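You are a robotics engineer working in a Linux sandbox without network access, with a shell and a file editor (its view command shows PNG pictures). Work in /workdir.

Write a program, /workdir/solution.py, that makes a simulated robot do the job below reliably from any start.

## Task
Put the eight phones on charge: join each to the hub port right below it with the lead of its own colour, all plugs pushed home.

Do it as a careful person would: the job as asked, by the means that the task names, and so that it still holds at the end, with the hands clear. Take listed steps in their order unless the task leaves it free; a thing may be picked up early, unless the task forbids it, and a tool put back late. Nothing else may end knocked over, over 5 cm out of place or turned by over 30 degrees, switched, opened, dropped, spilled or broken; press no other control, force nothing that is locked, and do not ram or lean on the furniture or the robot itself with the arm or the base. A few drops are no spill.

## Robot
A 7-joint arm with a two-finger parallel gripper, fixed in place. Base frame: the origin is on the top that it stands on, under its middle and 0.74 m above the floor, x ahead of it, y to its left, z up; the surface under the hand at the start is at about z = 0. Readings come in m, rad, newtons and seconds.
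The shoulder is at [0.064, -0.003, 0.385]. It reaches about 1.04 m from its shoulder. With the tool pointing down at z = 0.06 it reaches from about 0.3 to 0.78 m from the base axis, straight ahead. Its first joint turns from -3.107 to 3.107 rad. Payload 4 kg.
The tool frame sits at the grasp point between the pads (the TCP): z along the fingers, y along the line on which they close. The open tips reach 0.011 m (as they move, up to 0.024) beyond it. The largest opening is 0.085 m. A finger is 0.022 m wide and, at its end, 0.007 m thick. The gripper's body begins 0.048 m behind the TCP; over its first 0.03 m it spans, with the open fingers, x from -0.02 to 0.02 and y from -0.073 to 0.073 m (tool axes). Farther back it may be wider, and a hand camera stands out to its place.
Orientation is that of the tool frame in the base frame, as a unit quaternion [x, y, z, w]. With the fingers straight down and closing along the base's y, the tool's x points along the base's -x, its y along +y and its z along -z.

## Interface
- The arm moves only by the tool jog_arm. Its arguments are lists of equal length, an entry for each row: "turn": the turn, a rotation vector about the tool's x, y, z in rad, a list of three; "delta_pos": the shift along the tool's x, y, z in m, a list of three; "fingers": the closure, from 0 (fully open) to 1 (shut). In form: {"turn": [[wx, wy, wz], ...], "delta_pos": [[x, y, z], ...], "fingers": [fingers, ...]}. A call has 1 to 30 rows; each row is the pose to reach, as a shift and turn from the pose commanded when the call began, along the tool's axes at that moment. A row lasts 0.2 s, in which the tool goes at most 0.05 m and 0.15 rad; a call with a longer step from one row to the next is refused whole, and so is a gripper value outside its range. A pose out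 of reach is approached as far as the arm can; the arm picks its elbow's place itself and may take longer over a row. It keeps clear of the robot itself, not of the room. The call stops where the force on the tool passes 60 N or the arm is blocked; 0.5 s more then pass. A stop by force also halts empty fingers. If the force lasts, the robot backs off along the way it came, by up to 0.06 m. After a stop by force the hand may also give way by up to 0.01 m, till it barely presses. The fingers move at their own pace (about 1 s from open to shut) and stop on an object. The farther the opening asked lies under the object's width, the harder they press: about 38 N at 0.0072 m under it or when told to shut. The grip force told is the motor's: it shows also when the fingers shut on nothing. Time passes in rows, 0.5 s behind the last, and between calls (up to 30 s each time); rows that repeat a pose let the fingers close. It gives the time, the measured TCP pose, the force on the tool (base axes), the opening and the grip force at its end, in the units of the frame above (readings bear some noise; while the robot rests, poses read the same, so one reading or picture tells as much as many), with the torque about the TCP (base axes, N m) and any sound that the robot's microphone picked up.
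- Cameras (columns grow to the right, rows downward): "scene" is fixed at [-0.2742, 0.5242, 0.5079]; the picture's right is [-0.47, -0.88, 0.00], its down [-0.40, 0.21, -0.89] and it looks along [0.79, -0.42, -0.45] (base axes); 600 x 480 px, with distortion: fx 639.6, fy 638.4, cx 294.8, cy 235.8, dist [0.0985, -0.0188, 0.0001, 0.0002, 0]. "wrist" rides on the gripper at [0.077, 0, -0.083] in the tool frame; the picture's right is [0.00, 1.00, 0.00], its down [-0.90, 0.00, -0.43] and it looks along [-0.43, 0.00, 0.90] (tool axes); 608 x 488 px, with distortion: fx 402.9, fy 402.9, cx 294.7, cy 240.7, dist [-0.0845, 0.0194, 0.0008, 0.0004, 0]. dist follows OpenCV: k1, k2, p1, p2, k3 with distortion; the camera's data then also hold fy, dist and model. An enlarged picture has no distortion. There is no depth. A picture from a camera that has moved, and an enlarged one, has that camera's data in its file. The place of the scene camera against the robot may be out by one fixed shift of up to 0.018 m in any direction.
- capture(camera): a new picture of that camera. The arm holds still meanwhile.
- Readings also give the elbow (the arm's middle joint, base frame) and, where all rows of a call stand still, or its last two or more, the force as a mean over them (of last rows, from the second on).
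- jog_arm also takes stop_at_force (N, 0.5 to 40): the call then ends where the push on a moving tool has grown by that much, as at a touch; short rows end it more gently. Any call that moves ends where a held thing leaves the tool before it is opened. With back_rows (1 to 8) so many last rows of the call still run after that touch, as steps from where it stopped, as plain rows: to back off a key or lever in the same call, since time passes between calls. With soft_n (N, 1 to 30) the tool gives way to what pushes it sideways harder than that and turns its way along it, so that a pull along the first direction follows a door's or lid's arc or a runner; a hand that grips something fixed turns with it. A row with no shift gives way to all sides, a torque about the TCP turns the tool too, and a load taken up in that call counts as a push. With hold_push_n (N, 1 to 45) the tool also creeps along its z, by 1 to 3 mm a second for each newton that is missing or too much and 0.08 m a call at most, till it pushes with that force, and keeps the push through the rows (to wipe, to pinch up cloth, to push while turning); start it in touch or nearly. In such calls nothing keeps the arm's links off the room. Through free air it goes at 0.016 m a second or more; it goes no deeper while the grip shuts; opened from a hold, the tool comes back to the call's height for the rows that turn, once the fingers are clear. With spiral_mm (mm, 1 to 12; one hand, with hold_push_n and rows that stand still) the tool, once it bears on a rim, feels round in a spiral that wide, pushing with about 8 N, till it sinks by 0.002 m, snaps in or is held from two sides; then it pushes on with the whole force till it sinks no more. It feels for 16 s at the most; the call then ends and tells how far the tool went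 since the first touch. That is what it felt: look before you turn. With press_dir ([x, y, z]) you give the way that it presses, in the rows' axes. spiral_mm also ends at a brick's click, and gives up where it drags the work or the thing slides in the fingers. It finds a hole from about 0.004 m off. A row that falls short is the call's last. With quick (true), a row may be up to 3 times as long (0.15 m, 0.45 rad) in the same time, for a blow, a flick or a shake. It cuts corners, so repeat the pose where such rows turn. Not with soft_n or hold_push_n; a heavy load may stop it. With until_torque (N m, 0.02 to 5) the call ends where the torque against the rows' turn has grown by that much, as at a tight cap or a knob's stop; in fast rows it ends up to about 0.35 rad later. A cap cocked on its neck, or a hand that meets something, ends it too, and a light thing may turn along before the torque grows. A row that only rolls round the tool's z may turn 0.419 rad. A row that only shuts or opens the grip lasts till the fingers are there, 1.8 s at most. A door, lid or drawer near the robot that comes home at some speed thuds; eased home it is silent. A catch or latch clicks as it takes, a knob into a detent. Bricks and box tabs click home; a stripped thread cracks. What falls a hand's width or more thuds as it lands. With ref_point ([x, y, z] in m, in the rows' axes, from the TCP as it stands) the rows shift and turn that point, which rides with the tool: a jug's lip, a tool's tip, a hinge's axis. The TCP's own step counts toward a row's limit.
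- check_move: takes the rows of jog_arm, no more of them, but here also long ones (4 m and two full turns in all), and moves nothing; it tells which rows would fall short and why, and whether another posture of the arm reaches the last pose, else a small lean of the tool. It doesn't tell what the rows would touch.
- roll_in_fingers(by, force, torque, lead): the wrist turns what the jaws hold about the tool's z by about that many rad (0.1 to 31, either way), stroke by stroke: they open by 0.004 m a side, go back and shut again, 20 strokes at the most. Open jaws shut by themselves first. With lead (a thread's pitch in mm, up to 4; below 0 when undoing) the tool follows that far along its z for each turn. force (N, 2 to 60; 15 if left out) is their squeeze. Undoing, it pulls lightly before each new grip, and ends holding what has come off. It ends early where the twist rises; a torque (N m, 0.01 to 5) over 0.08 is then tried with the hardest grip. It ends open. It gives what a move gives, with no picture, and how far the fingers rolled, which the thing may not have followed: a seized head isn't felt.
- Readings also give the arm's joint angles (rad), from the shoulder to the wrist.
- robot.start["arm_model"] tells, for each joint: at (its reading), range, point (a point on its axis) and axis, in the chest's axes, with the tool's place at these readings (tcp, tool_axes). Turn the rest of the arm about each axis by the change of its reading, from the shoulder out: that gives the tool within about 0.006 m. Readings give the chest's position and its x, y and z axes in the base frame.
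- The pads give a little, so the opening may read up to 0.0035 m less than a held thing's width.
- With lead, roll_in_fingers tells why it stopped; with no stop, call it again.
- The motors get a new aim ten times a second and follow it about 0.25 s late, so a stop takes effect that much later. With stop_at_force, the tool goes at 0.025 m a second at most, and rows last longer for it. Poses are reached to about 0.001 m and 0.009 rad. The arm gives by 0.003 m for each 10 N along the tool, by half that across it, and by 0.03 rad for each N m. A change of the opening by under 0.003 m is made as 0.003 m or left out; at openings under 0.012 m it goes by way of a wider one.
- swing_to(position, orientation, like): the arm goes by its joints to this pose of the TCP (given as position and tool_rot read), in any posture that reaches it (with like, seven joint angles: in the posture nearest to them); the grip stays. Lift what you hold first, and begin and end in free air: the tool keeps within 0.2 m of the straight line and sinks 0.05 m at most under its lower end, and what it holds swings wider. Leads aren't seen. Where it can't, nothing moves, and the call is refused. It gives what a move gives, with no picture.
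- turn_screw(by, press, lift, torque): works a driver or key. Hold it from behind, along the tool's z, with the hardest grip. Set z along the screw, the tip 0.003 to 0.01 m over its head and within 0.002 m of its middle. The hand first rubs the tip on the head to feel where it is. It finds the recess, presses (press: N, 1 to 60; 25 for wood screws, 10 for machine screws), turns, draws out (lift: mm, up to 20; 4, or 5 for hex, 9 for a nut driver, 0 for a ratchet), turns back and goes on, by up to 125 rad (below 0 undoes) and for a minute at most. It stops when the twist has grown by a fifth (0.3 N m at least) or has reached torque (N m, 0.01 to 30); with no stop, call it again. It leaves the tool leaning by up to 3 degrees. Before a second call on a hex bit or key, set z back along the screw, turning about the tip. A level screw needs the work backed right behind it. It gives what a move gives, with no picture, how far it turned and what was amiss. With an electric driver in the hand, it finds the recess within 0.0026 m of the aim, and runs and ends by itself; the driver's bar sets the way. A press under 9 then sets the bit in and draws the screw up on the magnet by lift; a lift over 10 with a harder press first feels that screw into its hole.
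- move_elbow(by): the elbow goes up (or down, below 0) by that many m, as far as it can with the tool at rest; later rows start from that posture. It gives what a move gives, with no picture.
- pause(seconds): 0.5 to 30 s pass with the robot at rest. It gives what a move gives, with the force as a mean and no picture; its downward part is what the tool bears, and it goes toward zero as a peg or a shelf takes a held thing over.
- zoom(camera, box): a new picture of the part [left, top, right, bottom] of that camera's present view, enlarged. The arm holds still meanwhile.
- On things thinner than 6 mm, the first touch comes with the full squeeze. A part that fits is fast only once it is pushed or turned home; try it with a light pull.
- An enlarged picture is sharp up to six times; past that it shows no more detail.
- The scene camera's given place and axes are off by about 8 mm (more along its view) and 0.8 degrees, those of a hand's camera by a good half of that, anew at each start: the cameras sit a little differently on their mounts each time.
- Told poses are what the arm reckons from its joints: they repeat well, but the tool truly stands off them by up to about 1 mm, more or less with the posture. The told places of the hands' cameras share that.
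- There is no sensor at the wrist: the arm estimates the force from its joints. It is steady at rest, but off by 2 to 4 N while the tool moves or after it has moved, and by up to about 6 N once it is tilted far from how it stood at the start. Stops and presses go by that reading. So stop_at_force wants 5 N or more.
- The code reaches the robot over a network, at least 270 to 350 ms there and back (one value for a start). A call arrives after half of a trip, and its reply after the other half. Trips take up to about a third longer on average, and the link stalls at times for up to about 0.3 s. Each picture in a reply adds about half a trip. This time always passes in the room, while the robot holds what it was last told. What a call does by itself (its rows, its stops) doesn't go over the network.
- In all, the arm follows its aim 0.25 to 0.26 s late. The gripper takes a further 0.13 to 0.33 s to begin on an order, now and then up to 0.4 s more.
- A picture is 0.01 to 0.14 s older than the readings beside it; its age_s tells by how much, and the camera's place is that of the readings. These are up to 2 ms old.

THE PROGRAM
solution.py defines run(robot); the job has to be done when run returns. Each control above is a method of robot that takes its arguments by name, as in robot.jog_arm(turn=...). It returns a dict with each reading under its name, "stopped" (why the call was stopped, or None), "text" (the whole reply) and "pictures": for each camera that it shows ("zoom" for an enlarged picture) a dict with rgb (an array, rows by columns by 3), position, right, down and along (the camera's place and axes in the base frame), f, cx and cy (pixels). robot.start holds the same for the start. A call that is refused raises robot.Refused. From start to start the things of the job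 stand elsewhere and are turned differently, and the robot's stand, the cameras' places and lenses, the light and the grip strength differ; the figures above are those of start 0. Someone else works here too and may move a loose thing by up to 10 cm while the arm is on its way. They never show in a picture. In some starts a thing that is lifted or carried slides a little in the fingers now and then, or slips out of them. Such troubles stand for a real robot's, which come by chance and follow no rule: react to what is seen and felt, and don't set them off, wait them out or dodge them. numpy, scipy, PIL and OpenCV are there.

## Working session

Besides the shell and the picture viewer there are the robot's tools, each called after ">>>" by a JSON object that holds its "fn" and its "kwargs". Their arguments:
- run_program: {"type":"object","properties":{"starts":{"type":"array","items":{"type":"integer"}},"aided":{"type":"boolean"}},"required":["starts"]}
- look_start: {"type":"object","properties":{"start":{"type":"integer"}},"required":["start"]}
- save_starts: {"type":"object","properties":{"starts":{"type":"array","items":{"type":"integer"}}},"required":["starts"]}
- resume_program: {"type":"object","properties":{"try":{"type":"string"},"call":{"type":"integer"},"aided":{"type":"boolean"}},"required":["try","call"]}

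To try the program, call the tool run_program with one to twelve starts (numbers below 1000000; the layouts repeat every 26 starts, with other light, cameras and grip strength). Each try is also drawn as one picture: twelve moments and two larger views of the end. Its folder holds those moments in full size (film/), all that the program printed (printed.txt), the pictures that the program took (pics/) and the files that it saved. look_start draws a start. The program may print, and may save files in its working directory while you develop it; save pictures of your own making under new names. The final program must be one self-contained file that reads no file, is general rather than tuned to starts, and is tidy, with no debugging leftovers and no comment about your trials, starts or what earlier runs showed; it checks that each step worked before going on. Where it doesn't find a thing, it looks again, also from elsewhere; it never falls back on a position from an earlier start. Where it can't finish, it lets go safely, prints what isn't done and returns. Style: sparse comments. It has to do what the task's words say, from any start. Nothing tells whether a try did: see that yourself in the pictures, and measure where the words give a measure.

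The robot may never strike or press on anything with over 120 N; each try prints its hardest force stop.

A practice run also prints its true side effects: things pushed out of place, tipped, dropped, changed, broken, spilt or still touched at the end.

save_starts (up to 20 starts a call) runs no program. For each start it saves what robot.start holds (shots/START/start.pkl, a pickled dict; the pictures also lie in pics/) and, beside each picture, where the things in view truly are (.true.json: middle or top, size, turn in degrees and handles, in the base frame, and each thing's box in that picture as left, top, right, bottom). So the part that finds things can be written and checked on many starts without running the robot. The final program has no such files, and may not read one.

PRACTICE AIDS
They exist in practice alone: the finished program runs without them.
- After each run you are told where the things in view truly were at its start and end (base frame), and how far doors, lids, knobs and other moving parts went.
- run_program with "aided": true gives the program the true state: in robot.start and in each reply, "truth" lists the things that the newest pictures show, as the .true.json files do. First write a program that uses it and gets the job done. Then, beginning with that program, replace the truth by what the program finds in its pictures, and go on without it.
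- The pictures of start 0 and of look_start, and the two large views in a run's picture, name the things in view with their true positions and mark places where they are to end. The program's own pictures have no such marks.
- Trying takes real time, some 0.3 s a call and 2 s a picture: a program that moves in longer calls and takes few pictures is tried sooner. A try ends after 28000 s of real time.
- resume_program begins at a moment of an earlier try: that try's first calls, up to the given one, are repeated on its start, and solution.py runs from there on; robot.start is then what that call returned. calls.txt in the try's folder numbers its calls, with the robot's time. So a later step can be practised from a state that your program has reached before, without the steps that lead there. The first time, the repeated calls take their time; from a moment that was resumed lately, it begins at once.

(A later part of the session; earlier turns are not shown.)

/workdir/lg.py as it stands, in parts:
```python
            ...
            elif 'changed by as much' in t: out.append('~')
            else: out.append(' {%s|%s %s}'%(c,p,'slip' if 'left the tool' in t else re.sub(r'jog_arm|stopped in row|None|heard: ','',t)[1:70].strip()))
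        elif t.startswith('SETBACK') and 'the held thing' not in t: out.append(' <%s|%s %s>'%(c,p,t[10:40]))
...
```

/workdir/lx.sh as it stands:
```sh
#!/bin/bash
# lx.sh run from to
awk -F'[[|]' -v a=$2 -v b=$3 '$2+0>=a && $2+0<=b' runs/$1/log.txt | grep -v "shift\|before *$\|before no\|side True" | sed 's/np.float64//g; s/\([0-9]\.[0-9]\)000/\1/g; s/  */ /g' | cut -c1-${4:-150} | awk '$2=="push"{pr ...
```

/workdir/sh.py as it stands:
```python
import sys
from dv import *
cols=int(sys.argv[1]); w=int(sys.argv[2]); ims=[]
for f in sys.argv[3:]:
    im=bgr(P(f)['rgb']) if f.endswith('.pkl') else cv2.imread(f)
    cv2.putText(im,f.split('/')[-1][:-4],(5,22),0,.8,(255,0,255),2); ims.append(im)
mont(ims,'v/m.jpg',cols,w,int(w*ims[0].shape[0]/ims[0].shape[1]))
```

>>> {"fn": "run_program", "kwargs": {"starts": [292,296,297,298,303,304,305,306,308,309,310,311]}}

```text
start 292: the program ran to its end; ended at 1036 s after 673 calls; force stops 0; side effects: none; picture: runs/037_start292/film.png
truly, at the start (base frame, m): red charging lead middle [0.366, 0.109, 0.002]; wide red plug middle [0.34, 0.177, 0.004], turned 7.0 degrees; small red plug middle [0.374, 0.18, 0.004], turned 7.0 degrees; yellow charging lead middle [0.56, 0.191, 0.002]; wide yellow plug middle [0.54, 0.261, 0.004], turned 3.0 degrees; small yellow plug middle [0.574, 0.262, 0.004], turned 3.0 degrees; blue charging lead middle [0.284, 0.113, 0.002]; wide blue plug middle [0.271, 0.184, 0.004], turned -3.0 degrees; small blue plug middle [0.305, 0.181, 0.004], turned -3.0 degrees; white charging lead middle [0.41, 0.192, 0.002]; wide white plug middle [0.406, 0.264, 0.004], turned -10.0 degrees; small white plug middle [0.439, 0.257, 0.004], turned -10.0 degrees; green charging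 lead middle [0.679, 0.101, 0.002]; wide green plug middle [0.678, 0.174, 0.004], turned -13.0 degrees; small green plug middle [0.711, 0.165, 0.004], turned -13.0 degrees; purple charging lead middle [0.803, 0.136, 0.002]
truly, at the end (base frame, m): red charging lead middle [0.319, 0.266, 0.049]; wide red plug middle [0.297, 0.292, 0.032], turned 0.0 degrees; small red plug middle [0.298, 0.345, 0.079], turned 0.0 degrees; yellow charging lead middle [0.386, 0.273, 0.044]; wide yellow plug middle [0.363, 0.292, 0.032], turned 0.0 degrees; small yellow plug middle [0.363, 0.345, 0.079], turned 0.0 degrees; blue charging lead middle [0.453, 0.275, 0.046]; wide blue plug middle [0.429, 0.292, 0.032], turned 0.0 degrees; small blue plug middle [0.43, 0.345, 0.079], turned 0.0 degrees; white charging lead middle [0.518, 0.276, 0.046]; wide white plug middle [0.495, 0.292, 0.032], turned 0.0 degrees; small white plug middle [0.495, 0.345, 0.079], turned 0.0 degrees; green charging lead middle [0.584, 0.27, 0.045]; wide green plug middle [0.561, 0.292, 0.032], turned 0.0 degrees; small green plug middle [0.562, 0.345, 0.079], turned 0.0 degrees; purple charging lead middle [0.647, 0.262, 0.044]
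All phones are on charge.

start 296: the program ran to its end; ended at 1132 s after 719 calls; force stops 0; side effects: none; picture: runs/037_start296/film.png
truly, at the start (base frame, m): red charging lead middle [0.287, -0.142, 0.002]; wide red plug middle [0.323, -0.079, 0.004], turned -43.0 degrees; small red plug middle [0.347, -0.103, 0.004], turned -43.0 degrees; yellow charging lead middle [0.5, -0.226, 0.002]; wide yellow plug middle [0.536, -0.163, 0.004], turned -43.0 degrees; small yellow plug middle [0.56, -0.187, 0.004], turned -43.0 degrees; blue charging lead middle [0.314, -0.051, 0.002]; wide blue plug middle [0.368, -0.007, 0.004], turned -59.0 degrees; small blue plug middle [0.385, -0.037, 0.004], turned -60.0 degrees; white charging lead middle [0.363, -0.134, 0.002]; wide white plug middle [0.414, -0.082, 0.004], turned -58.0 degrees; small white plug middle [0.431, -0.111, 0.004], turned -58.0 degrees; green charging lead middle [0.491, -0.367, 0.002]; wide green plug middle [0.523, -0.302, 0.004], turned -40.0 degrees; small green plug middle [0.548, -0.325, 0.004], turned -40.0 degrees; purple charging lead middle [0.599, -0.408, 0.002]
truly, at the end (base frame, m): red charging lead middle [0.385, 0.002, 0.045]; wide red plug middle [0.381, 0.032, 0.032], turned -45.0 degrees; small red plug middle [0.419, 0.069, 0.079], turned -45.0 degrees; yellow charging lead middle [0.432, -0.043, 0.043]; wide yellow plug middle [0.428, -0.015, 0.032], turned -45.0 degrees; small yellow plug middle [0.466, 0.023, 0.079], turned -45.0 degrees; blue charging lead middle [0.461, -0.097, 0.053]; wide blue plug middle [0.474, -0.061, 0.032], turned -45.0 degrees; small blue plug middle [0.512, -0.024, 0.079], turned -45.0 degrees; white charging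 lead middle [0.526, -0.137, 0.046]; wide white plug middle [0.521, -0.108, 0.032], turned -45.0 degrees; small white plug middle [0.559, -0.071, 0.079], turned -45.0 degrees; green charging lead middle [0.572, -0.184, 0.045]; wide green plug middle [0.568, -0.155, 0.032], turned -45.0 degrees; small green plug middle [0.605, -0.117, 0.079], turned -45.0 degrees; purple charging lead middle [0.62, -0.229, 0.042]
All phones are on charge.

start 297: the program ran to its end; ended at 1119 s after 708 calls; force stops 0; side effects: none; picture: runs/037_start297/film.png
truly, at the start (base frame, m): red charging lead middle [0.341, 0.151, 0.002]; wide red plug middle [0.339, 0.223, 0.004], turned -11.0 degrees; small red plug middle [0.372, 0.215, 0.004], turned -11.0 degrees; yellow charging lead middle [0.574, 0.169, 0.002]; wide yellow plug middle [0.546, 0.236, 0.004], turned 9.0 degrees; small yellow plug middle [0.58, 0.24, 0.004], turned 9.0 degrees; blue charging lead middle [0.278, 0.168, 0.002]; wide blue plug middle [0.26, 0.238, 0.004], turned 2.0 degrees; small blue plug middle [0.294, 0.238, 0.004], turned 2.0 degrees; white charging lead middle [0.412, 0.214, 0.002]; wide white plug middle [0.39, 0.283, 0.004], turned 4.0 degrees; small white plug middle [0.424, 0.284, 0.004], turned 4.0 degrees; green charging lead middle [0.682, 0.144, 0.002]; wide green plug middle [0.686, 0.217, 0.004], turned -16.0 degrees; small green plug middle [0.718, 0.206, 0.004], turned -16.0 degrees; purple charging lead middle [0.746, 0.227, 0.002]
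truly, at the end (base frame, m): red charging lead middle [0.319, 0.318, 0.048]; wide red plug middle [0.297, 0.342, 0.032], turned 0.0 degrees; small red plug middle [0.297, 0.395, 0.079], turned 0.0 degrees; yellow charging lead middle [0.387, 0.326, 0.046]; wide yellow plug middle [0.363, 0.342, 0.032], turned 0.0 degrees; small yellow plug middle [0.363, 0.395, 0.079], turned 0.0 degrees; blue charging lead middle [0.451, 0.32, 0.048]; wide blue plug middle [0.429, 0.342, 0.032], turned 0.0 degrees; small blue plug middle [0.429, 0.395, 0.079], turned 0.0 degrees; white charging lead middle [0.518, 0.325, 0.045]; wide white plug middle [0.495, 0.342, 0.032], turned 0.0 degrees; small white plug middle [0.495, 0.395, 0.079], turned 0.0 degrees; green charging lead middle [0.583, 0.322, 0.044]; wide green plug middle [0.561, 0.342, 0.032], turned 0.0 degrees; small green plug middle [0.56, 0.395, 0.079], turned 0.0 degrees; purple charging lead middle [0.651, 0.332, 0.044]
All phones are on charge.

start 298: the program ran to its end; ended at 1100 s after 674 calls; force stops 0; side effects: none; picture: runs/037_start298/film.png
truly, at the start (base frame, m): red charging lead middle [0.36, 0.151, 0.002]; wide red plug middle [0.341, 0.22, 0.004], turned 2.0 degrees; small red plug middle [0.375, 0.22, 0.004], turned 2.0 degrees; yellow charging lead middle [0.551, 0.177, 0.002]; wide yellow plug middle [0.546, 0.25, 0.004], turned -10.0 degrees; small yellow plug middle [0.579, 0.243, 0.004], turned -10.0 degrees; blue charging lead middle [0.263, 0.136, 0.002]; wide blue plug middle [0.268, 0.208, 0.004], turned -18.0 degrees; small blue plug middle [0.3, 0.196, 0.004], turned -18.0 degrees; white charging lead middle [0.404, 0.234, 0.002]; wide white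 plug middle [0.361, 0.293, 0.004], turned 23.0 degrees; small white plug middle [0.393, 0.305, 0.004], turned 23.0 degrees; green charging lead middle [0.696, 0.237, 0.002]; wide green plug middle [0.682, 0.308, 0.004], turned -2.0 degrees; small green plug middle [0.716, 0.305, 0.004], turned -2.0 degrees; purple charging lead middle [0.758, 0.216, 0.002]
truly, at the end (base frame, m): red charging lead middle [0.319, 0.318, 0.048]; wide red plug middle [0.297, 0.342, 0.032], turned 0.0 degrees; small red plug middle [0.297, 0.395, 0.079], turned 0.0 degrees; yellow charging lead middle [0.387, 0.325, 0.046]; wide yellow plug middle [0.363, 0.342, 0.032], turned 0.0 degrees; small yellow plug middle [0.363, 0.395, 0.079], turned 0.0 degrees; blue charging lead middle [0.451, 0.325, 0.046]; wide blue plug middle [0.429, 0.342, 0.031], turned 0.0 degrees; small blue plug middle [0.43, 0.395, 0.079], turned 0.0 degrees; white charging lead middle [0.518, 0.323, 0.045]; wide white plug middle [0.495, 0.342, 0.032], turned 0.0 degrees; small white plug middle [0.495, 0.395, 0.079], turned 0.0 degrees; green charging lead middle [0.582, 0.318, 0.044]; wide green plug middle [0.561, 0.342, 0.032], turned 0.0 degrees; small green plug middle [0.561, 0.395, 0.079], turned 0.0 degrees; purple charging lead middle [0.65, 0.325, 0.046]
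All phones are on charge.

start 303: the program ran to its end; ended at 1287 s after 786 calls; force stops 0; side effects: none; picture: runs/037_start303/film.png
truly, at the start (base frame, m): red charging lead middle [0.342, 0.189, 0.002]; wide red plug middle [0.331, 0.261, 0.004], turned -4.0 degrees; small red plug middle [0.365, 0.257, 0.004], turned -4.0 degrees; yellow charging lead middle [0.575, 0.165, 0.002]; wide yellow plug middle [0.544, 0.231, 0.004], turned 12.0 degrees; small yellow plug middle [0.577, 0.237, 0.004], turned 12.0 degrees; blue charging lead middle [0.265, 0.242, 0.002]; wide blue plug middle [0.25, 0.313, 0.004], turned -2.0 degrees; small blue plug middle [0.284, 0.311, 0.004], turned -2.0 degrees; white charging lead middle [0.449, 0.143, 0.002]; wide white plug middle [0.422, 0.21, 0.004], turned 9.0 degrees; small white plug middle [0.455, 0.214, 0.004], turned 9.0 degrees; green charging lead middle [0.701, 0.135, 0.002]; wide green plug middle [0.675, 0.203, 0.004], turned 7.0 degrees; small green plug middle [0.709, 0.206, 0.004], turned 7.0 degrees; purple charging lead middle [0.745, 0.237, 0.002]
truly, at the end (base frame, m): red charging lead middle [0.321, 0.322, 0.047]; wide red plug middle [0.297, 0.342, 0.032], turned 0.0 degrees; small red plug middle [0.297, 0.395, 0.079], turned 0.0 degrees; yellow charging lead middle [0.387, 0.326, 0.046]; wide yellow plug middle [0.363, 0.342, 0.032], turned 0.0 degrees; small yellow plug middle [0.363, 0.395, 0.079], turned 0.0 degrees; blue charging lead middle [0.452, 0.323, 0.045]; wide blue plug middle [0.429, 0.342, 0.032], turned 0.0 degrees; small blue plug middle [0.429, 0.395, 0.079], turned 0.0 degrees; white charging lead middle [0.519, 0.317, 0.046]; wide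 white plug middle [0.495, 0.342, 0.032], turned 0.0 degrees; small white plug middle [0.495, 0.395, 0.079], turned 0.0 degrees; green charging lead middle [0.585, 0.324, 0.046]; wide green plug middle [0.561, 0.342, 0.032], turned 0.0 degrees; small green plug middle [0.561, 0.395, 0.079], turned 0.0 degrees; purple charging lead middle [0.651, 0.326, 0.046]
All phones are on charge.

start 304: the program ran to its end; ended at 1393 s after 831 calls; force stops 0; side effects: none; picture: runs/037_start304/film.png
truly, at the start (base frame, m): red charging lead middle [0.273, -0.075, 0.002]; wide red plug middle [0.311, -0.013, 0.004], turned -45.0 degrees; small red plug middle [0.334, -0.039, 0.004], turned -45.0 degrees; yellow charging lead middle [0.467, -0.209, 0.002]; wide yellow plug middle [0.49, -0.141, 0.004], turned -33.0 degrees; small yellow plug middle [0.518, -0.16, 0.004], turned -33.0 degrees; blue charging lead middle [0.176, -0.046, 0.002]; wide blue plug middle [0.234, -0.002, 0.004], turned -66.0 degrees; small blue plug middle [0.246, -0.034, 0.004], turned -66.0 degrees; white charging lead middle [0.344, -0.068, 0.002]; wide white plug middle [0.375, -0.002, 0.004], turned -41.0 degrees; small white plug middle [0.4, -0.025, 0.004], turned -41.0 degrees; green charging lead middle [0.492, -0.351, 0.003]; wide green plug middle [0.525, -0.285, 0.004], turned -39.0 degrees; small green plug middle [0.549, -0.308, 0.004], turned -39.0 degrees; purple charging lead middle [0.514, -0.431, 0.002]
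truly, at the end (base frame, m): red charging lead middle [0.347, 0.036, 0.047]; wide red plug middle [0.346, 0.067, 0.032], turned -45.0 degrees; small red plug middle [0.384, 0.104, 0.079], turned -45.0 degrees; yellow charging lead middle [0.397, -0.008, 0.044]; wide yellow plug middle [0.393, 0.02, 0.032], turned -45.0 degrees; small yellow plug middle [0.431, 0.058, 0.079], turned -45.0 degrees; blue charging lead middle [0.451, -0.052, 0.052]; wide blue plug middle [0.439, -0.026, 0.032], turned -45.0 degrees; small blue plug middle [0.477, 0.011, 0.079], turned -45.0 degrees; white charging lead middle [0.498, -0.103, 0.051]; wide white plug middle [0.486, -0.073, 0.032], turned -45.0 degrees; small white plug middle [0.523, -0.035, 0.079], turned -45.0 degrees; green charging lead middle [0.523, -0.156, 0.056]; wide green plug middle [0.532, -0.119, 0.032], turned -45.0 degrees; small green plug middle [0.57, -0.082, 0.079], turned -45.0 degrees; purple charging lead middle [0.589, -0.192, 0.048]
All phones are on charge.

start 305: the program ran to its end; ended at 1347 s after 824 calls; force stops 0; side effects: none; picture: runs/037_start305/film.png
truly, at the start (base frame, m): red charging lead middle [0.356, 0.153, 0.003]; wide red plug middle [0.325, 0.216, 0.004], turned 14.0 degrees; small red plug middle [0.351, 0.225, 0.004], turned 17.0 degrees; yellow charging lead middle [0.559, 0.232, 0.002]; wide yellow plug middle [0.544, 0.303, 0.004], turned -2.0 degrees; small yellow plug middle [0.578, 0.301, 0.004], turned -2.0 degrees; blue charging lead middle [0.355, 0.239, 0.004]; wide blue plug middle [0.31, 0.297, 0.004], turned 27.0 degrees; small blue plug middle [0.337, 0.305, 0.004], turned 28.0 degrees; white charging lead middle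 [0.401, 0.233, 0.005]; wide white plug middle [0.383, 0.298, 0.004], turned -2.0 degrees; small white plug middle [0.413, 0.306, 0.004], turned 4.0 degrees; green charging lead middle [0.688, 0.145, 0.002]; wide green plug middle [0.685, 0.217, 0.004], turned -11.0 degrees; small green plug middle [0.718, 0.209, 0.004], turned -11.0 degrees; purple charging lead middle [0.783, 0.184, 0.002]
truly, at the end (base frame, m): red charging lead middle [0.32, 0.321, 0.047]; wide red plug middle [0.297, 0.342, 0.032], turned 0.0 degrees; small red plug middle [0.298, 0.395, 0.079], turned 0.0 degrees; yellow charging lead middle [0.386, 0.322, 0.043]; wide yellow plug middle [0.363, 0.342, 0.032], turned 0.0 degrees; small yellow plug middle [0.363, 0.395, 0.079], turned 0.0 degrees; blue charging lead middle [0.452, 0.323, 0.045]; wide blue plug middle [0.429, 0.342, 0.032], turned 0.0 degrees; small blue plug middle [0.429, 0.395, 0.079], turned 0.0 degrees; white charging lead middle [0.509, 0.308, 0.062]; wide white plug middle [0.495, 0.342, 0.032], turned 0.0 degrees; small white plug middle [0.495, 0.395, 0.079], turned 0.0 degrees; green charging lead middle [0.585, 0.316, 0.047]; wide green plug middle [0.561, 0.342, 0.032], turned 0.0 degrees; small green plug middle [0.561, 0.395, 0.079], turned 0.0 degrees; purple charging lead middle [0.649, 0.322, 0.044]
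All phones are on charge.

start 306: the program ran to its end; ended at 1031 s after 646 calls; force stops 0; side effects: none; picture: runs/037_start306/film.png
truly, at the start (base frame, m): red charging lead middle [0.353, 0.195, 0.002]; wide red plug middle [0.338, 0.265, 0.004], turned -1.0 degrees; small red plug middle [0.372, 0.264, 0.004], turned -1.0 degrees; yellow charging lead middle [0.559, 0.211, 0.002]; wide yellow plug middle [0.543, 0.282, 0.004], turned -1.0 degrees; small yellow plug middle [0.577, 0.28, 0.004], turned -1.0 degrees; blue charging lead middle [0.295, 0.17, 0.002]; wide blue plug middle [0.257, 0.231, 0.004], turned 18.0 degrees; small blue plug middle [0.289, 0.241, 0.004], turned 18.0 degrees; white charging lead middle [0.418, 0.221, 0.002]; wide white plug middle [0.409, 0.293, 0.004], turned -7.0 degrees; small white plug middle [0.443, 0.287, 0.004], turned -7.0 degrees; green charging lead middle [0.705, 0.213, 0.002]; wide green plug middle [0.687, 0.283, 0.004], turned 1.0 degrees; small green plug middle [0.721, 0.282, 0.004], turned 1.0 degrees; purple charging lead middle [0.773, 0.178, 0.002]
truly, at the end (base frame, m): red charging lead middle [0.321, 0.321, 0.047]; wide red plug middle [0.297, 0.342, 0.032], turned 0.0 degrees; small red plug middle [0.298, 0.395, 0.079], turned 0.0 degrees; yellow charging lead middle [0.387, 0.324, 0.045]; wide yellow plug middle [0.363, 0.342, 0.032], turned 0.0 degrees; small yellow plug middle [0.364, 0.395, 0.079], turned 0.0 degrees; blue charging lead middle [0.452, 0.325, 0.044]; wide blue plug middle [0.429, 0.342, 0.032], turned 0.0 degrees; small blue plug middle [0.429, 0.395, 0.079], turned 0.0 degrees; white charging lead middle [0.519, 0.323, 0.045]; wide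 white plug middle [0.495, 0.342, 0.032], turned 0.0 degrees; small white plug middle [0.495, 0.395, 0.079], turned 0.0 degrees; green charging lead middle [0.583, 0.322, 0.044]; wide green plug middle [0.561, 0.342, 0.032], turned 0.0 degrees; small green plug middle [0.561, 0.395, 0.079], turned 0.0 degrees; purple charging lead middle [0.65, 0.326, 0.046]
All phones are on charge.

start 308: the program ran to its end; ended at 1183 s after 719 calls; force stops 0; side effects: none; picture: runs/037_start308/film.png
truly, at the start (base frame, m): red charging lead middle [0.377, 0.148, 0.002]; wide red plug middle [0.338, 0.209, 0.004], turned 19.0 degrees; small red plug middle [0.371, 0.219, 0.004], turned 19.0 degrees; yellow charging lead middle [0.583, 0.235, 0.002]; wide yellow plug middle [0.549, 0.299, 0.004], turned 15.0 degrees; small yellow plug middle [0.582, 0.307, 0.004], turned 15.0 degrees; blue charging lead middle [0.318, 0.227, 0.002]; wide blue plug middle [0.296, 0.283, 0.004], turned 31.0 degrees; small blue plug middle [0.325, 0.3, 0.004], turned 31.0 degrees; white charging lead middle [0.395, 0.215, 0.002]; wide white plug middle [0.381, 0.288, 0.004], turned -21.0 degrees; small white plug middle [0.413, 0.275, 0.004], turned -21.0 degrees; green charging lead middle [0.684, 0.143, 0.002]; wide green plug middle [0.669, 0.214, 0.004], turned -1.0 degrees; small green plug middle [0.703, 0.212, 0.004], turned -1.0 degrees; purple charging lead middle [0.768, 0.233, 0.002]
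truly, at the end (base frame, m): red charging lead middle [0.32, 0.324, 0.048]; wide red plug middle [0.297, 0.342, 0.032], turned 0.0 degrees; small red plug middle [0.297, 0.395, 0.079], turned 0.0 degrees; yellow charging lead middle [0.386, 0.324, 0.044]; wide yellow plug middle [0.363, 0.342, 0.032], turned 0.0 degrees; small yellow plug middle [0.363, 0.395, 0.079], turned 0.0 degrees; blue charging lead middle [0.408, 0.311, 0.055]; wide blue plug middle [0.429, 0.342, 0.032], turned 0.0 degrees; small blue plug middle [0.429, 0.395, 0.079], turned 0.0 degrees; white charging lead middle [0.532, 0.343, 0.055]; wide white plug middle [0.495, 0.342, 0.032], turned 0.0 degrees; small white plug middle [0.495, 0.395, 0.079], turned 0.0 degrees; green charging lead middle [0.585, 0.326, 0.045]; wide green plug middle [0.561, 0.342, 0.032], turned 0.0 degrees; small green plug middle [0.561, 0.395, 0.079], turned 0.0 degrees; purple charging lead middle [0.655, 0.323, 0.047]
All phones are on charge.

start 309: the program ran to its end; ended at 1168 s after 688 calls; force stops 0; side effects: none; picture: runs/037_start309/film.png
truly, at the start (base frame, m): red charging lead middle [0.356, 0.151, 0.002]; wide red plug middle [0.33, 0.219, 0.004], turned 7.0 degrees; small red plug middle [0.364, 0.222, 0.004], turned 7.0 degrees; yellow charging lead middle [0.567, 0.192, 0.002]; wide yellow plug middle [0.544, 0.261, 0.004], turned 5.0 degrees; small yellow plug middle [0.578, 0.263, 0.004], turned 5.0 degrees; blue charging lead middle [0.306, 0.233, 0.002]; wide blue plug middle [0.289, 0.3, 0.004], turned 9.0 degrees; small blue plug middle [0.323, 0.304, 0.004], turned 9.0 degrees; white charging lead middle [0.394, 0.213, 0.002]; wide white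 plug middle [0.4, 0.287, 0.004], turned -28.0 degrees; small white plug middle [0.429, 0.27, 0.004], turned -28.0 degrees; green charging lead middle [0.698, 0.18, 0.002]; wide green plug middle [0.689, 0.252, 0.004], turned -6.0 degrees; small green plug middle [0.723, 0.247, 0.004], turned -6.0 degrees; purple charging lead middle [0.772, 0.237, 0.002]
truly, at the end (base frame, m): red charging lead middle [0.321, 0.325, 0.046]; wide red plug middle [0.297, 0.342, 0.032], turned 0.0 degrees; small red plug middle [0.297, 0.395, 0.079], turned 0.0 degrees; yellow charging lead middle [0.386, 0.322, 0.045]; wide yellow plug middle [0.363, 0.342, 0.032], turned 0.0 degrees; small yellow plug middle [0.363, 0.395, 0.079], turned 0.0 degrees; blue charging lead middle [0.441, 0.306, 0.054]; wide blue plug middle [0.429, 0.342, 0.032], turned 0.0 degrees; small blue plug middle [0.43, 0.395, 0.079], turned 0.0 degrees; white charging lead middle [0.52, 0.325, 0.045]; wide white plug middle [0.495, 0.342, 0.032], turned 0.0 degrees; small white plug middle [0.494, 0.395, 0.079], turned 0.0 degrees; green charging lead middle [0.582, 0.319, 0.044]; wide green plug middle [0.561, 0.342, 0.032], turned 0.0 degrees; small green plug middle [0.56, 0.395, 0.079], turned 0.0 degrees; purple charging lead middle [0.649, 0.322, 0.043]
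All phones are on charge.

start 310: the program ran to its end; ended at 1101 s after 650 calls; force stops 0; side effects: none; picture: runs/037_start310/film.png
truly, at the start (base frame, m): red charging lead middle [0.326, 0.208, 0.002]; wide red plug middle [0.288, 0.269, 0.004], turned 19.0 degrees; small red plug middle [0.32, 0.279, 0.004], turned 19.0 degrees; yellow charging lead middle [0.534, 0.208, 0.002]; wide yellow plug middle [0.499, 0.272, 0.004], turned 15.0 degrees; small yellow plug middle [0.532, 0.279, 0.004], turned 15.0 degrees; blue charging lead middle [0.239, 0.174, 0.002]; wide blue plug middle [0.213, 0.241, 0.004], turned 9.0 degrees; small blue plug middle [0.246, 0.245, 0.004], turned 8.0 degrees; white charging lead middle [0.38, 0.207, 0.002]; wide white plug middle [0.357, 0.276, 0.004], turned 5.0 degrees; small white plug middle [0.391, 0.278, 0.004], turned 5.0 degrees; green charging lead middle [0.653, 0.158, 0.002]; wide green plug middle [0.648, 0.23, 0.004], turned -10.0 degrees; small green plug middle [0.682, 0.223, 0.004], turned -10.0 degrees; purple charging lead middle [0.743, 0.192, 0.002]
truly, at the end (base frame, m): red charging lead middle [0.272, 0.322, 0.047]; wide red plug middle [0.247, 0.342, 0.032], turned 0.0 degrees; small red plug middle [0.248, 0.395, 0.079], turned 0.0 degrees; yellow charging lead middle [0.335, 0.319, 0.045]; wide yellow plug middle [0.313, 0.342, 0.032], turned 0.0 degrees; small yellow plug middle [0.313, 0.395, 0.079], turned 0.0 degrees; blue charging lead middle [0.402, 0.323, 0.045]; wide blue plug middle [0.379, 0.342, 0.032], turned 0.0 degrees; small blue plug middle [0.379, 0.395, 0.079], turned 0.0 degrees; white charging lead middle [0.468, 0.324, 0.045]; wide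 white plug middle [0.445, 0.342, 0.032], turned 0.0 degrees; small white plug middle [0.445, 0.395, 0.079], turned 0.0 degrees; green charging lead middle [0.534, 0.324, 0.045]; wide green plug middle [0.511, 0.342, 0.032], turned 0.0 degrees; small green plug middle [0.511, 0.395, 0.079], turned 0.0 degrees; purple charging lead middle [0.599, 0.323, 0.044]
All phones are on charge.

start 311: the program ran to its end; ended at 4805 s after 2841 calls; force stops 0; side effects: none; picture: runs/037_start311/film.png
truly, at the start (base frame, m): red charging lead middle [0.339, 0.163, 0.004]; wide red plug middle [0.344, 0.234, 0.004], turned -18.0 degrees; small red plug middle [0.376, 0.224, 0.004], turned -17.0 degrees; yellow charging lead middle [0.561, 0.207, 0.002]; wide yellow plug middle [0.547, 0.279, 0.004], turned -2.0 degrees; small yellow plug middle [0.581, 0.276, 0.004], turned -2.0 degrees; blue charging lead middle [0.296, 0.187, 0.003]; wide blue plug middle [0.261, 0.251, 0.004], turned 17.0 degrees; small blue plug middle [0.293, 0.257, 0.004], turned 15.0 degrees; white charging lead middle [0.388, 0.251, 0.002]; wide white plug middle [0.339, 0.307, 0.004], turned 7.0 degrees; small white plug middle [0.373, 0.31, 0.004], turned 7.0 degrees; green charging lead middle [0.709, 0.238, 0.002]; wide green plug middle [0.688, 0.307, 0.004], turned 4.0 degrees; small green plug middle [0.722, 0.308, 0.004], turned 4.0 degrees; purple charging lead middle [0.769, 0.115, 0.002]
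truly, at the end (base frame, m): red charging lead middle [0.316, 0.309, 0.053]; wide red plug middle [0.297, 0.342, 0.032], turned 0.0 degrees; small red plug middle [0.298, 0.395, 0.079], turned 0.0 degrees; yellow charging lead middle [0.387, 0.326, 0.045]; wide yellow plug middle [0.363, 0.342, 0.032], turned 0.0 degrees; small yellow plug middle [0.364, 0.395, 0.079], turned 0.0 degrees; blue charging lead middle [0.449, 0.31, 0.054]; wide blue plug middle [0.429, 0.342, 0.032], turned 0.0 degrees; small blue plug middle [0.429, 0.395, 0.079], turned 0.0 degrees; white charging lead middle [0.533, 0.34, 0.05]; wide white plug middle [0.495, 0.342, 0.031], turned 0.0 degrees; small white plug middle [0.495, 0.395, 0.078], turned 0.0 degrees; green charging lead middle [0.541, -0.075, 0.01]; wide green plug middle [0.552, -0.059, 0.006], turned -37.0 degrees; small green plug middle [0.531, 0.021, 0.007], turned -1.0 degrees; purple charging lead middle [0.642, -0.067, 0.009]
Not on charge: the phones at ports [5, 6, 7].
```

```bash
cd /workdir; sed -i "s/out.append(' {%s|%s %s}'%(c,p,re.sub(r'jog_arm|stopped in row|None','',t)\[1:90\].strip()))/out.append(' {%s|%s %s}'%(c,p,'slip' if 'left the tool' in t else re.sub(r'jog_arm|stopped in row|None|heard: ','',t)[1:70].strip()))/; s/elif t.startswith('SETBACK'): out/elif t.startswith('SETBACK') and 'the held thing' not in t: out/" lg.py; python3 lg.py 037 | sed 's/array//g; s/  */ /g' | cut -c1-1300
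```

```text
037_start292 672|193 |0: d2 d3.*.* |1:.*.* |2: d6.*.* |3:.*.* |4: d7.*.* |5:.* [470|132 cannot (([ 0.0044, -0.0191, 0.0035]), 0.62)] [470|132 unplug] {475|132 ['pop']}.*.* |6:.*.* |7:.*.*
037_start296 718|207 |0: d0 l2 d3.*.* |1:.*.* |2: l6.*.* |3: d4 d7.*.* |4: d7.*.* |5:.*.* |6:.*.* |7:.*.*
037_start297 707|197 |0: d2 d3.*.* |1: l6.*.* |2: d7.*.* |3:.*.* |4:.*.* |5:.*.* |6: {520|146 slip}.. [561|155 pull 0.1245] [566|156 press].*...* |7:.*.*
037_start298 673|194 |0: l2 d3.*.* |1: d6.*.* |2:.*.* |3: s3.*.* |4: d7.*.* |5:.*.* |6:.*.* |7:.*.*
037_start303 785|228 |0: d2.*.* |1: d3 d6.*.* |2:.*...* |3: d7.*.* |4:.*.* |5:.*.* |6:.*.* |7: s7..... <668|182 the plug did not go in >.*.*
037_start304 830|237 |0: l2 d3.*.* |1: d6.*.* |2:.*.* |3: s3 s3 d3 l3.*.* |4: d4 l4.*.* |5: d5 d7 s5.*.* |6:.*.* |7:.*.*
037_start305 823|244 |0: d0 d3 d3.*.* |1: d6.*.* |2: l3 s2.*.* |3: s3.*.* |4: d7.*.* |5:.*.* |6: s6.*.* |7: s7 {735|211 slip}.*.*
037_start306 645|188 |0: d2 d3.*.* |1:.*.* |2: d6.*.* |3:.*.* |4: d7.*.* |5:.*.* |6:.*.* |7:.*.*
037_start308 718|199 |0: d0 l2 l3.*.* |1: l6.*.* |2:.*.* |3:.*.* |4: d7....*.* |5:.* [515|138 cannot (([-0.0209, -0.0299, 0.0035]), 0.99)] [515|138 unplug] {520|138 ['pop']}.*.* |6:.*.* |7:.*.*
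037_start309 687|200 |0: d0 l2 d3.*.* |1: d6.*.* |2: d3.*.* |3: d7.*.* |4:.*.* |5:.*.* |6:.*.* |7:.*.*
037_start310 649|188 |0: d2 d3.*.* |1:.*.* |2: d6.*.* |3:.*.* |4: d7.*.* |5:.*.* |6:.*.* |7:.*.*
037_start311 2840|802 |0:.*.* |1: l2 d3 d6.*.* |2:.*.* |3: s3 s3.*.* |4: d7.*.* |5:.*.* |6: l7 s6.*.* |7: s7 s7 s7 l7 s7 <748|209 the lead is no longer there > s7 <764|215 the lead is no longer there > l7 s7 <803|227 the lead is no longer there > l7 s7 <842|239 the lead is no longer there > s7 l7 <879|251 the lead is no longer there > l7 <895|257 the lead is no longer there > l7 <911|263 the lead is no longer there > l7 <927|269 the lead is no longer there > s7 <943|275 the lead is no longer there > l7 <959|281 the lead is no longer there > |7: s7 <996|301 the lead is no longer there > s7 <1012|307 the lead is no longer there > l7 <1028|313 the lead is no longer there > s7 <1044|319 the lead is no longer there > l7 <1060|325 the lead is no longer there > l7 l7 l7. [1167|352 pull 0.0536] [1172|353 press]. {1178|353 slip} {1179|353 ['pop']}..... <1262|375 the plug did not go in > d7.*. [1350|397 pull 0.2964] |6: [1389|420 cannot None] [1389|420 unplug] {1394|420 ['pop']} {1395|420 ['pop, pop']}..... <1426|421 the plug did not go in >~.* [1471|433 cannot (([ 0.0751, -0.0131, 0.0035]), -0.49)] [1471|433 unplug] {1476|433 ['pop']}.* s5 s5 l5 <1555|455 the lead is no longer there > l5 s5 l5 s5 s5 <1663|485 the hand did not get there > s5 {1684|491 ['pop']} l5 s5 l5 l5 s5 s5 <1888|563 t
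```

```bash
cd /workdir && ./lx.sh 037_start311 590 800 130 | grep "scan\|park\|SETB" | head -24; python3 - <<'EOF'
import cv2,numpy as np,glob
fs=sorted(glob.glob('runs/037_start311/map*.jpg')); fs=[f for f in fs if 140<int(f[-7:-4])<225][:12]
ims=[]
for f in fs:
    im=cv2.imread(f)[:470,330:730].copy(); cv2.putText(im,f[-7:-4],(5,460),0,.7,(255,0,255),2); ims.append(cv2.resize(im,None,fx=.9,fy=.9))
while len(ims)%4: ims.append(ims[0]*0)
cv2.imwrite('v/m.jpg',np.vstack([np.hstack(ims[i:i+4]) for i in range(0,len(ims),4)]))
EOF
```

```text
[596|167] scan 6:2/0.8 7:2/0.8 map167
[660|184] scan 7:2/0.8 map184
[660|184] park 7 spread [ 0.3309 -0.387 0.002 ] -0.7656
[681|190] scan 7:2/0.7 map190
[681|190] park 7 spread [ 0.3509 -0.4072 0.002 ] -0.5247
[702|196] scan 7:2/0.3 map196
[702|196] park 7 spread [ 0.3886 -0.4323 0.002 ] -0.3308
[723|202] scan 7:2/0.0 map202
[723|202] park 7 lift [ 0.4014 -0.4312 0.002 ] [ 0.24 -0.41 0. ] 0.0
[746|208] scan 7:2/0.0 map208
[746|208] park 7 spread [ 0.4387 -0.4566 0.002 ] -0.1636
[748|209] SETBACK 7 the lead is no longer there 
[762|214] scan 7:2/0.0 map214
[762|214] park 7 spread [ 0.4406 -0.4532 0.002 ] -0.1461
[764|215] SETBACK 7 the lead is no longer there 
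[778|220] scan 7:2/0.0 map220
[778|220] park 7 lift [ 0.3962 -0.4305 0.002 ] [ 0.24 -0.41 0. ] 0.0
```

View /workdir/v/m.jpg

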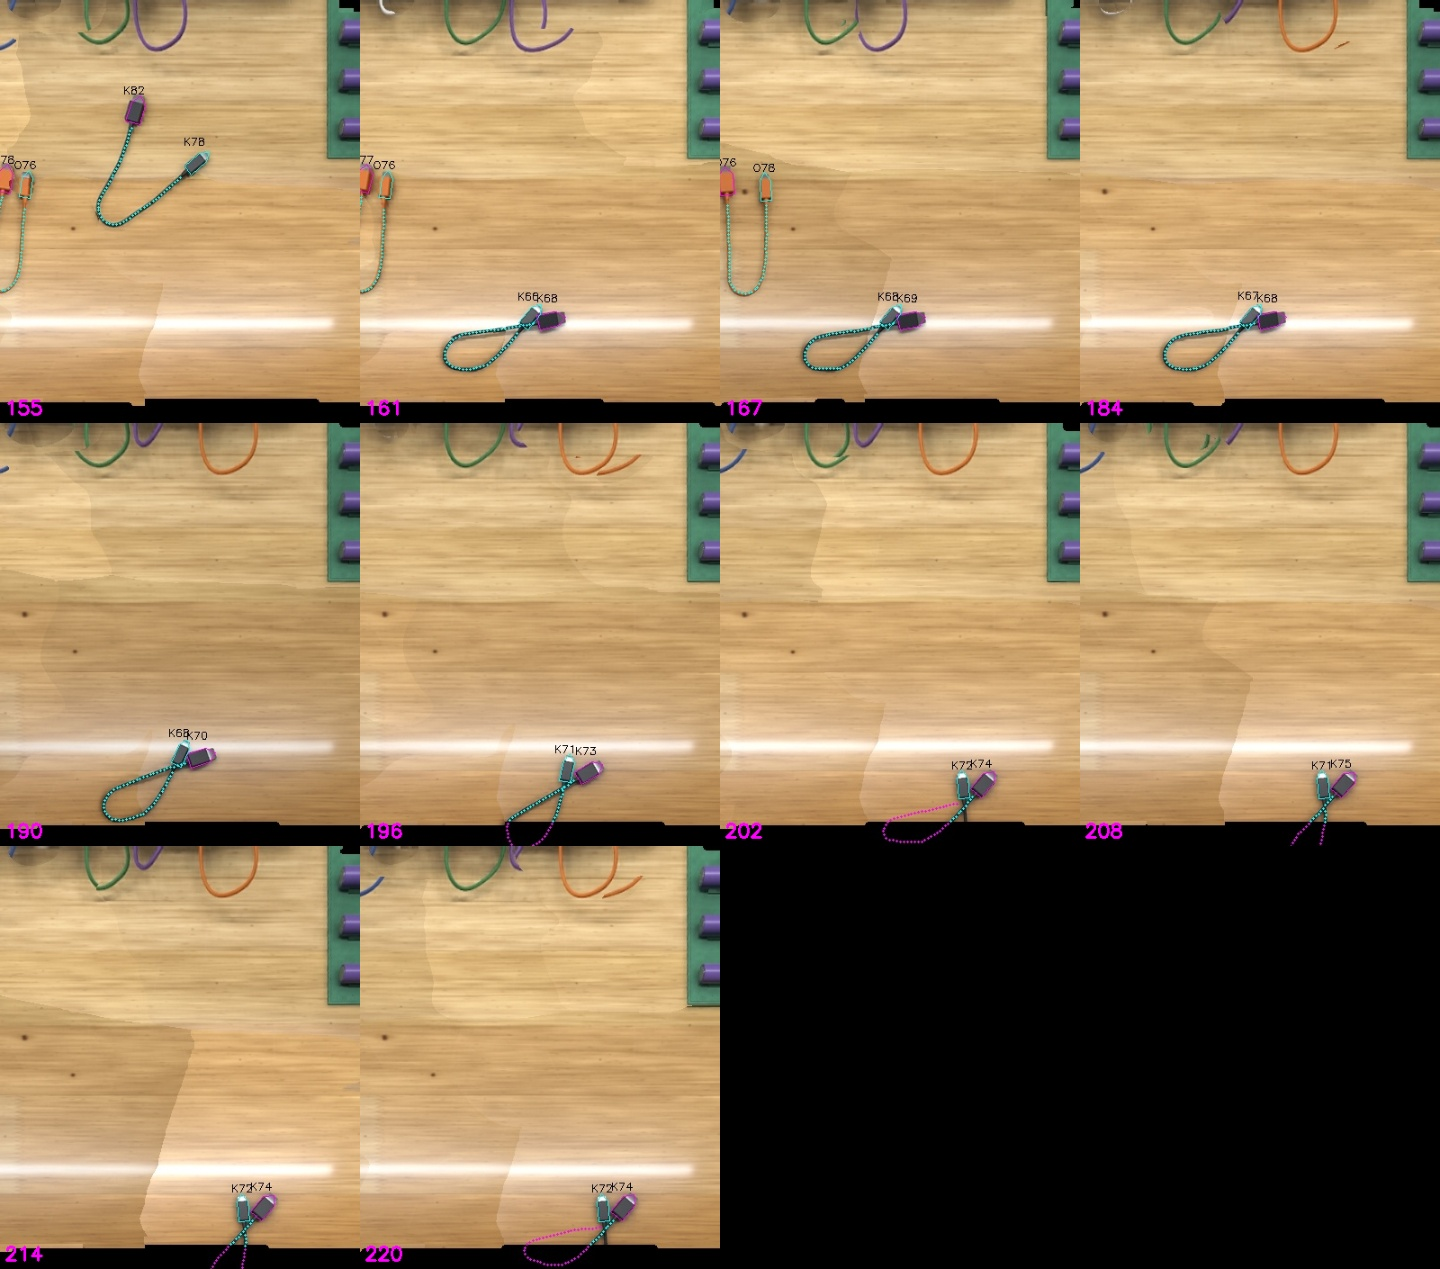

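```bash
cd /workdir && ./lx.sh 037_start311 1140 1400 120 | grep -v "scan\|inspect\|side\|turn\|sight" | sed 's/\[[^]]*\] \[[^]]*\] \[[^]]*\]\?$//' | cut -c1-110 | head -70; python3 sh.py 4 400 runs/037_start311/p{351,352,353,354,375,397,398,417}.pkl
```

```text
[1149|351] close 7 wide [-0.198 -0.2878 0.0041] yaw -16 pitch 1 score 1.02 
[1152|351] grip wide 0.0158 tilt 0.35 strain -0.210 
4.8/5.5 9.2/5.0 12.8/3.7 17.4/2.9 19.8/1.0 23.1/-2.2 
[1167|352] EV pull 0.0536
[1172|353] standoff wide 1.0 0.4300 [ 0. -2. 0.] False
[1172|353] EV press
[1176|353] grip wide 0.0166 tilt 0.35 strain 0.009 
5.5/1.9 
[1178|353] ! jog_arm stopped in row 3: the held thing left the tool; the commanded pose is now the measured on
[1178|353] SETBACK 7 stopped in row 3: the held thing left the tool; the commanded pose is now the measured on
[1179|353] ! jog_arm None ['heard: pop']
[1185|354] standoff wide 0.3 0.1800 [ 0.25 -7.5 0. ] False
[1226|374] close 7 wide [ 0.0178 -0.0594 0.0075] yaw -18 pitch 16 score 0.76 
[1229|374] grip wide 0.0158 tilt 0.65 strain -0.020 
8.8/8.5 10.7/7.2 10.3/11.0 8.3/9.0 10.4/7.4 10.6/11.1 9.0/9.0 11.4/8.5 
[1262|375] SETBACK 7 the plug did not go in 
[1269|376] standoff wide 0.3500 0.2200 [ 0. -7.25 0. ] False
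[1281|381] park 7 drag [ 0.4798 -0.1385 0.002 ] [ 0.38 -0.43 0. ] 0.0
[1286|382] grip cable 0.0025 tilt 0.30 strain 0.014 
[1307|390] close 7 wide [-0.1224 -0.3283 0.0075] yaw -7 pitch 16 score 0.95 
[1310|390] grip wide 0.0158 tilt 0.35 strain -0.150 
6.2/6.0 10.4/4.6 15.3/3.3 
[1321|391] ! jog_arm None ['heard: snap']
14.2/-1.4 19.1/-1.6 
[1327|392] standoff wide 0.9700 0.4100 [-0.25 2. 0. ] False
[1334|396] close 7 small [ 0.0568 -0.0404 0.0043] yaw -7 pitch 4 score 0.96 
[1337|396] grip small 0.0122 tilt 0.65 strain 0.009 
5.3/4.3 10.2/3.8 13.9/3.7 14.4/0.7 17.6/-1.6 17.8/-4.1 
[1350|397] EV pull 0.2964
[1355|398] standoff wide 0.9500 0.4100 [-0.5 2. 0. ] False
[1356|399] standoff small 0.5400 0.3 [1.5 0.25 0. ] False
[1357|400] standoff wide 0.9600 0.4100 [-0.5 2. 0. ] False
[1358|401] standoff small 0.5200 0.3 [1.5 0.25 0. ] False
[1360|402] standoff wide 1.1100 0.4300 [-0.25 0.5 0. ] False
[1361|403] standoff small 0.4400 0.3100 [ 0.5 -0.75 0. ] True
[1363|404] standoff wide 0.9900 0.4300 [-0.25 0.75 0. ] False
[1364|405] standoff small 1.1400 0.4 [-0.5 1.5 0. ] False
[1366|406] standoff wide 0.9100 0.3900 [0.25 1.5 0. ] False
[1367|407] standoff small 1.0900 0.3800 [-0.25 1.5 0. ] False
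[1369|408] standoff wide 1.0600 0.3700 [0. 0.5 0. ] False
[1370|409] standoff small 1.2400 0.4300 [0.25 1.25 0. ] False
[1372|410] standoff wide 1.0100 0.4100 [0.25 1.5 0. ] False
[1373|411] standoff small 1.1700 0.3800 [-0.5 1.5 0. ] False
[1375|412] standoff wide 1.1200 0.3800 [-0.25 0.5 0. ] False
[1376|413] standoff small 1.2700 0.3800 [0.5 1.25 0. ] False
[1378|414] standoff wide 1.0700 0.3800 [0.25 0.75 0. ] False
[1379|415] standoff small 1.1700 0.3900 [0.25 1.75 0. ] False
[1379|415] === port 6 2259.7
[1381|416] standoff wide 1.0900 0.4300 [-0.25 0.75 0. ] False
[1389|420] EV cannot None
[1389|420] EV unplug
[1393|420] grip wide 0.0158 tilt 0.15 strain -0.030 
[1394|420] ! jog_arm None ['heard: pop']
[1395|420] ! jog_arm None ['heard: pop, pop']
```

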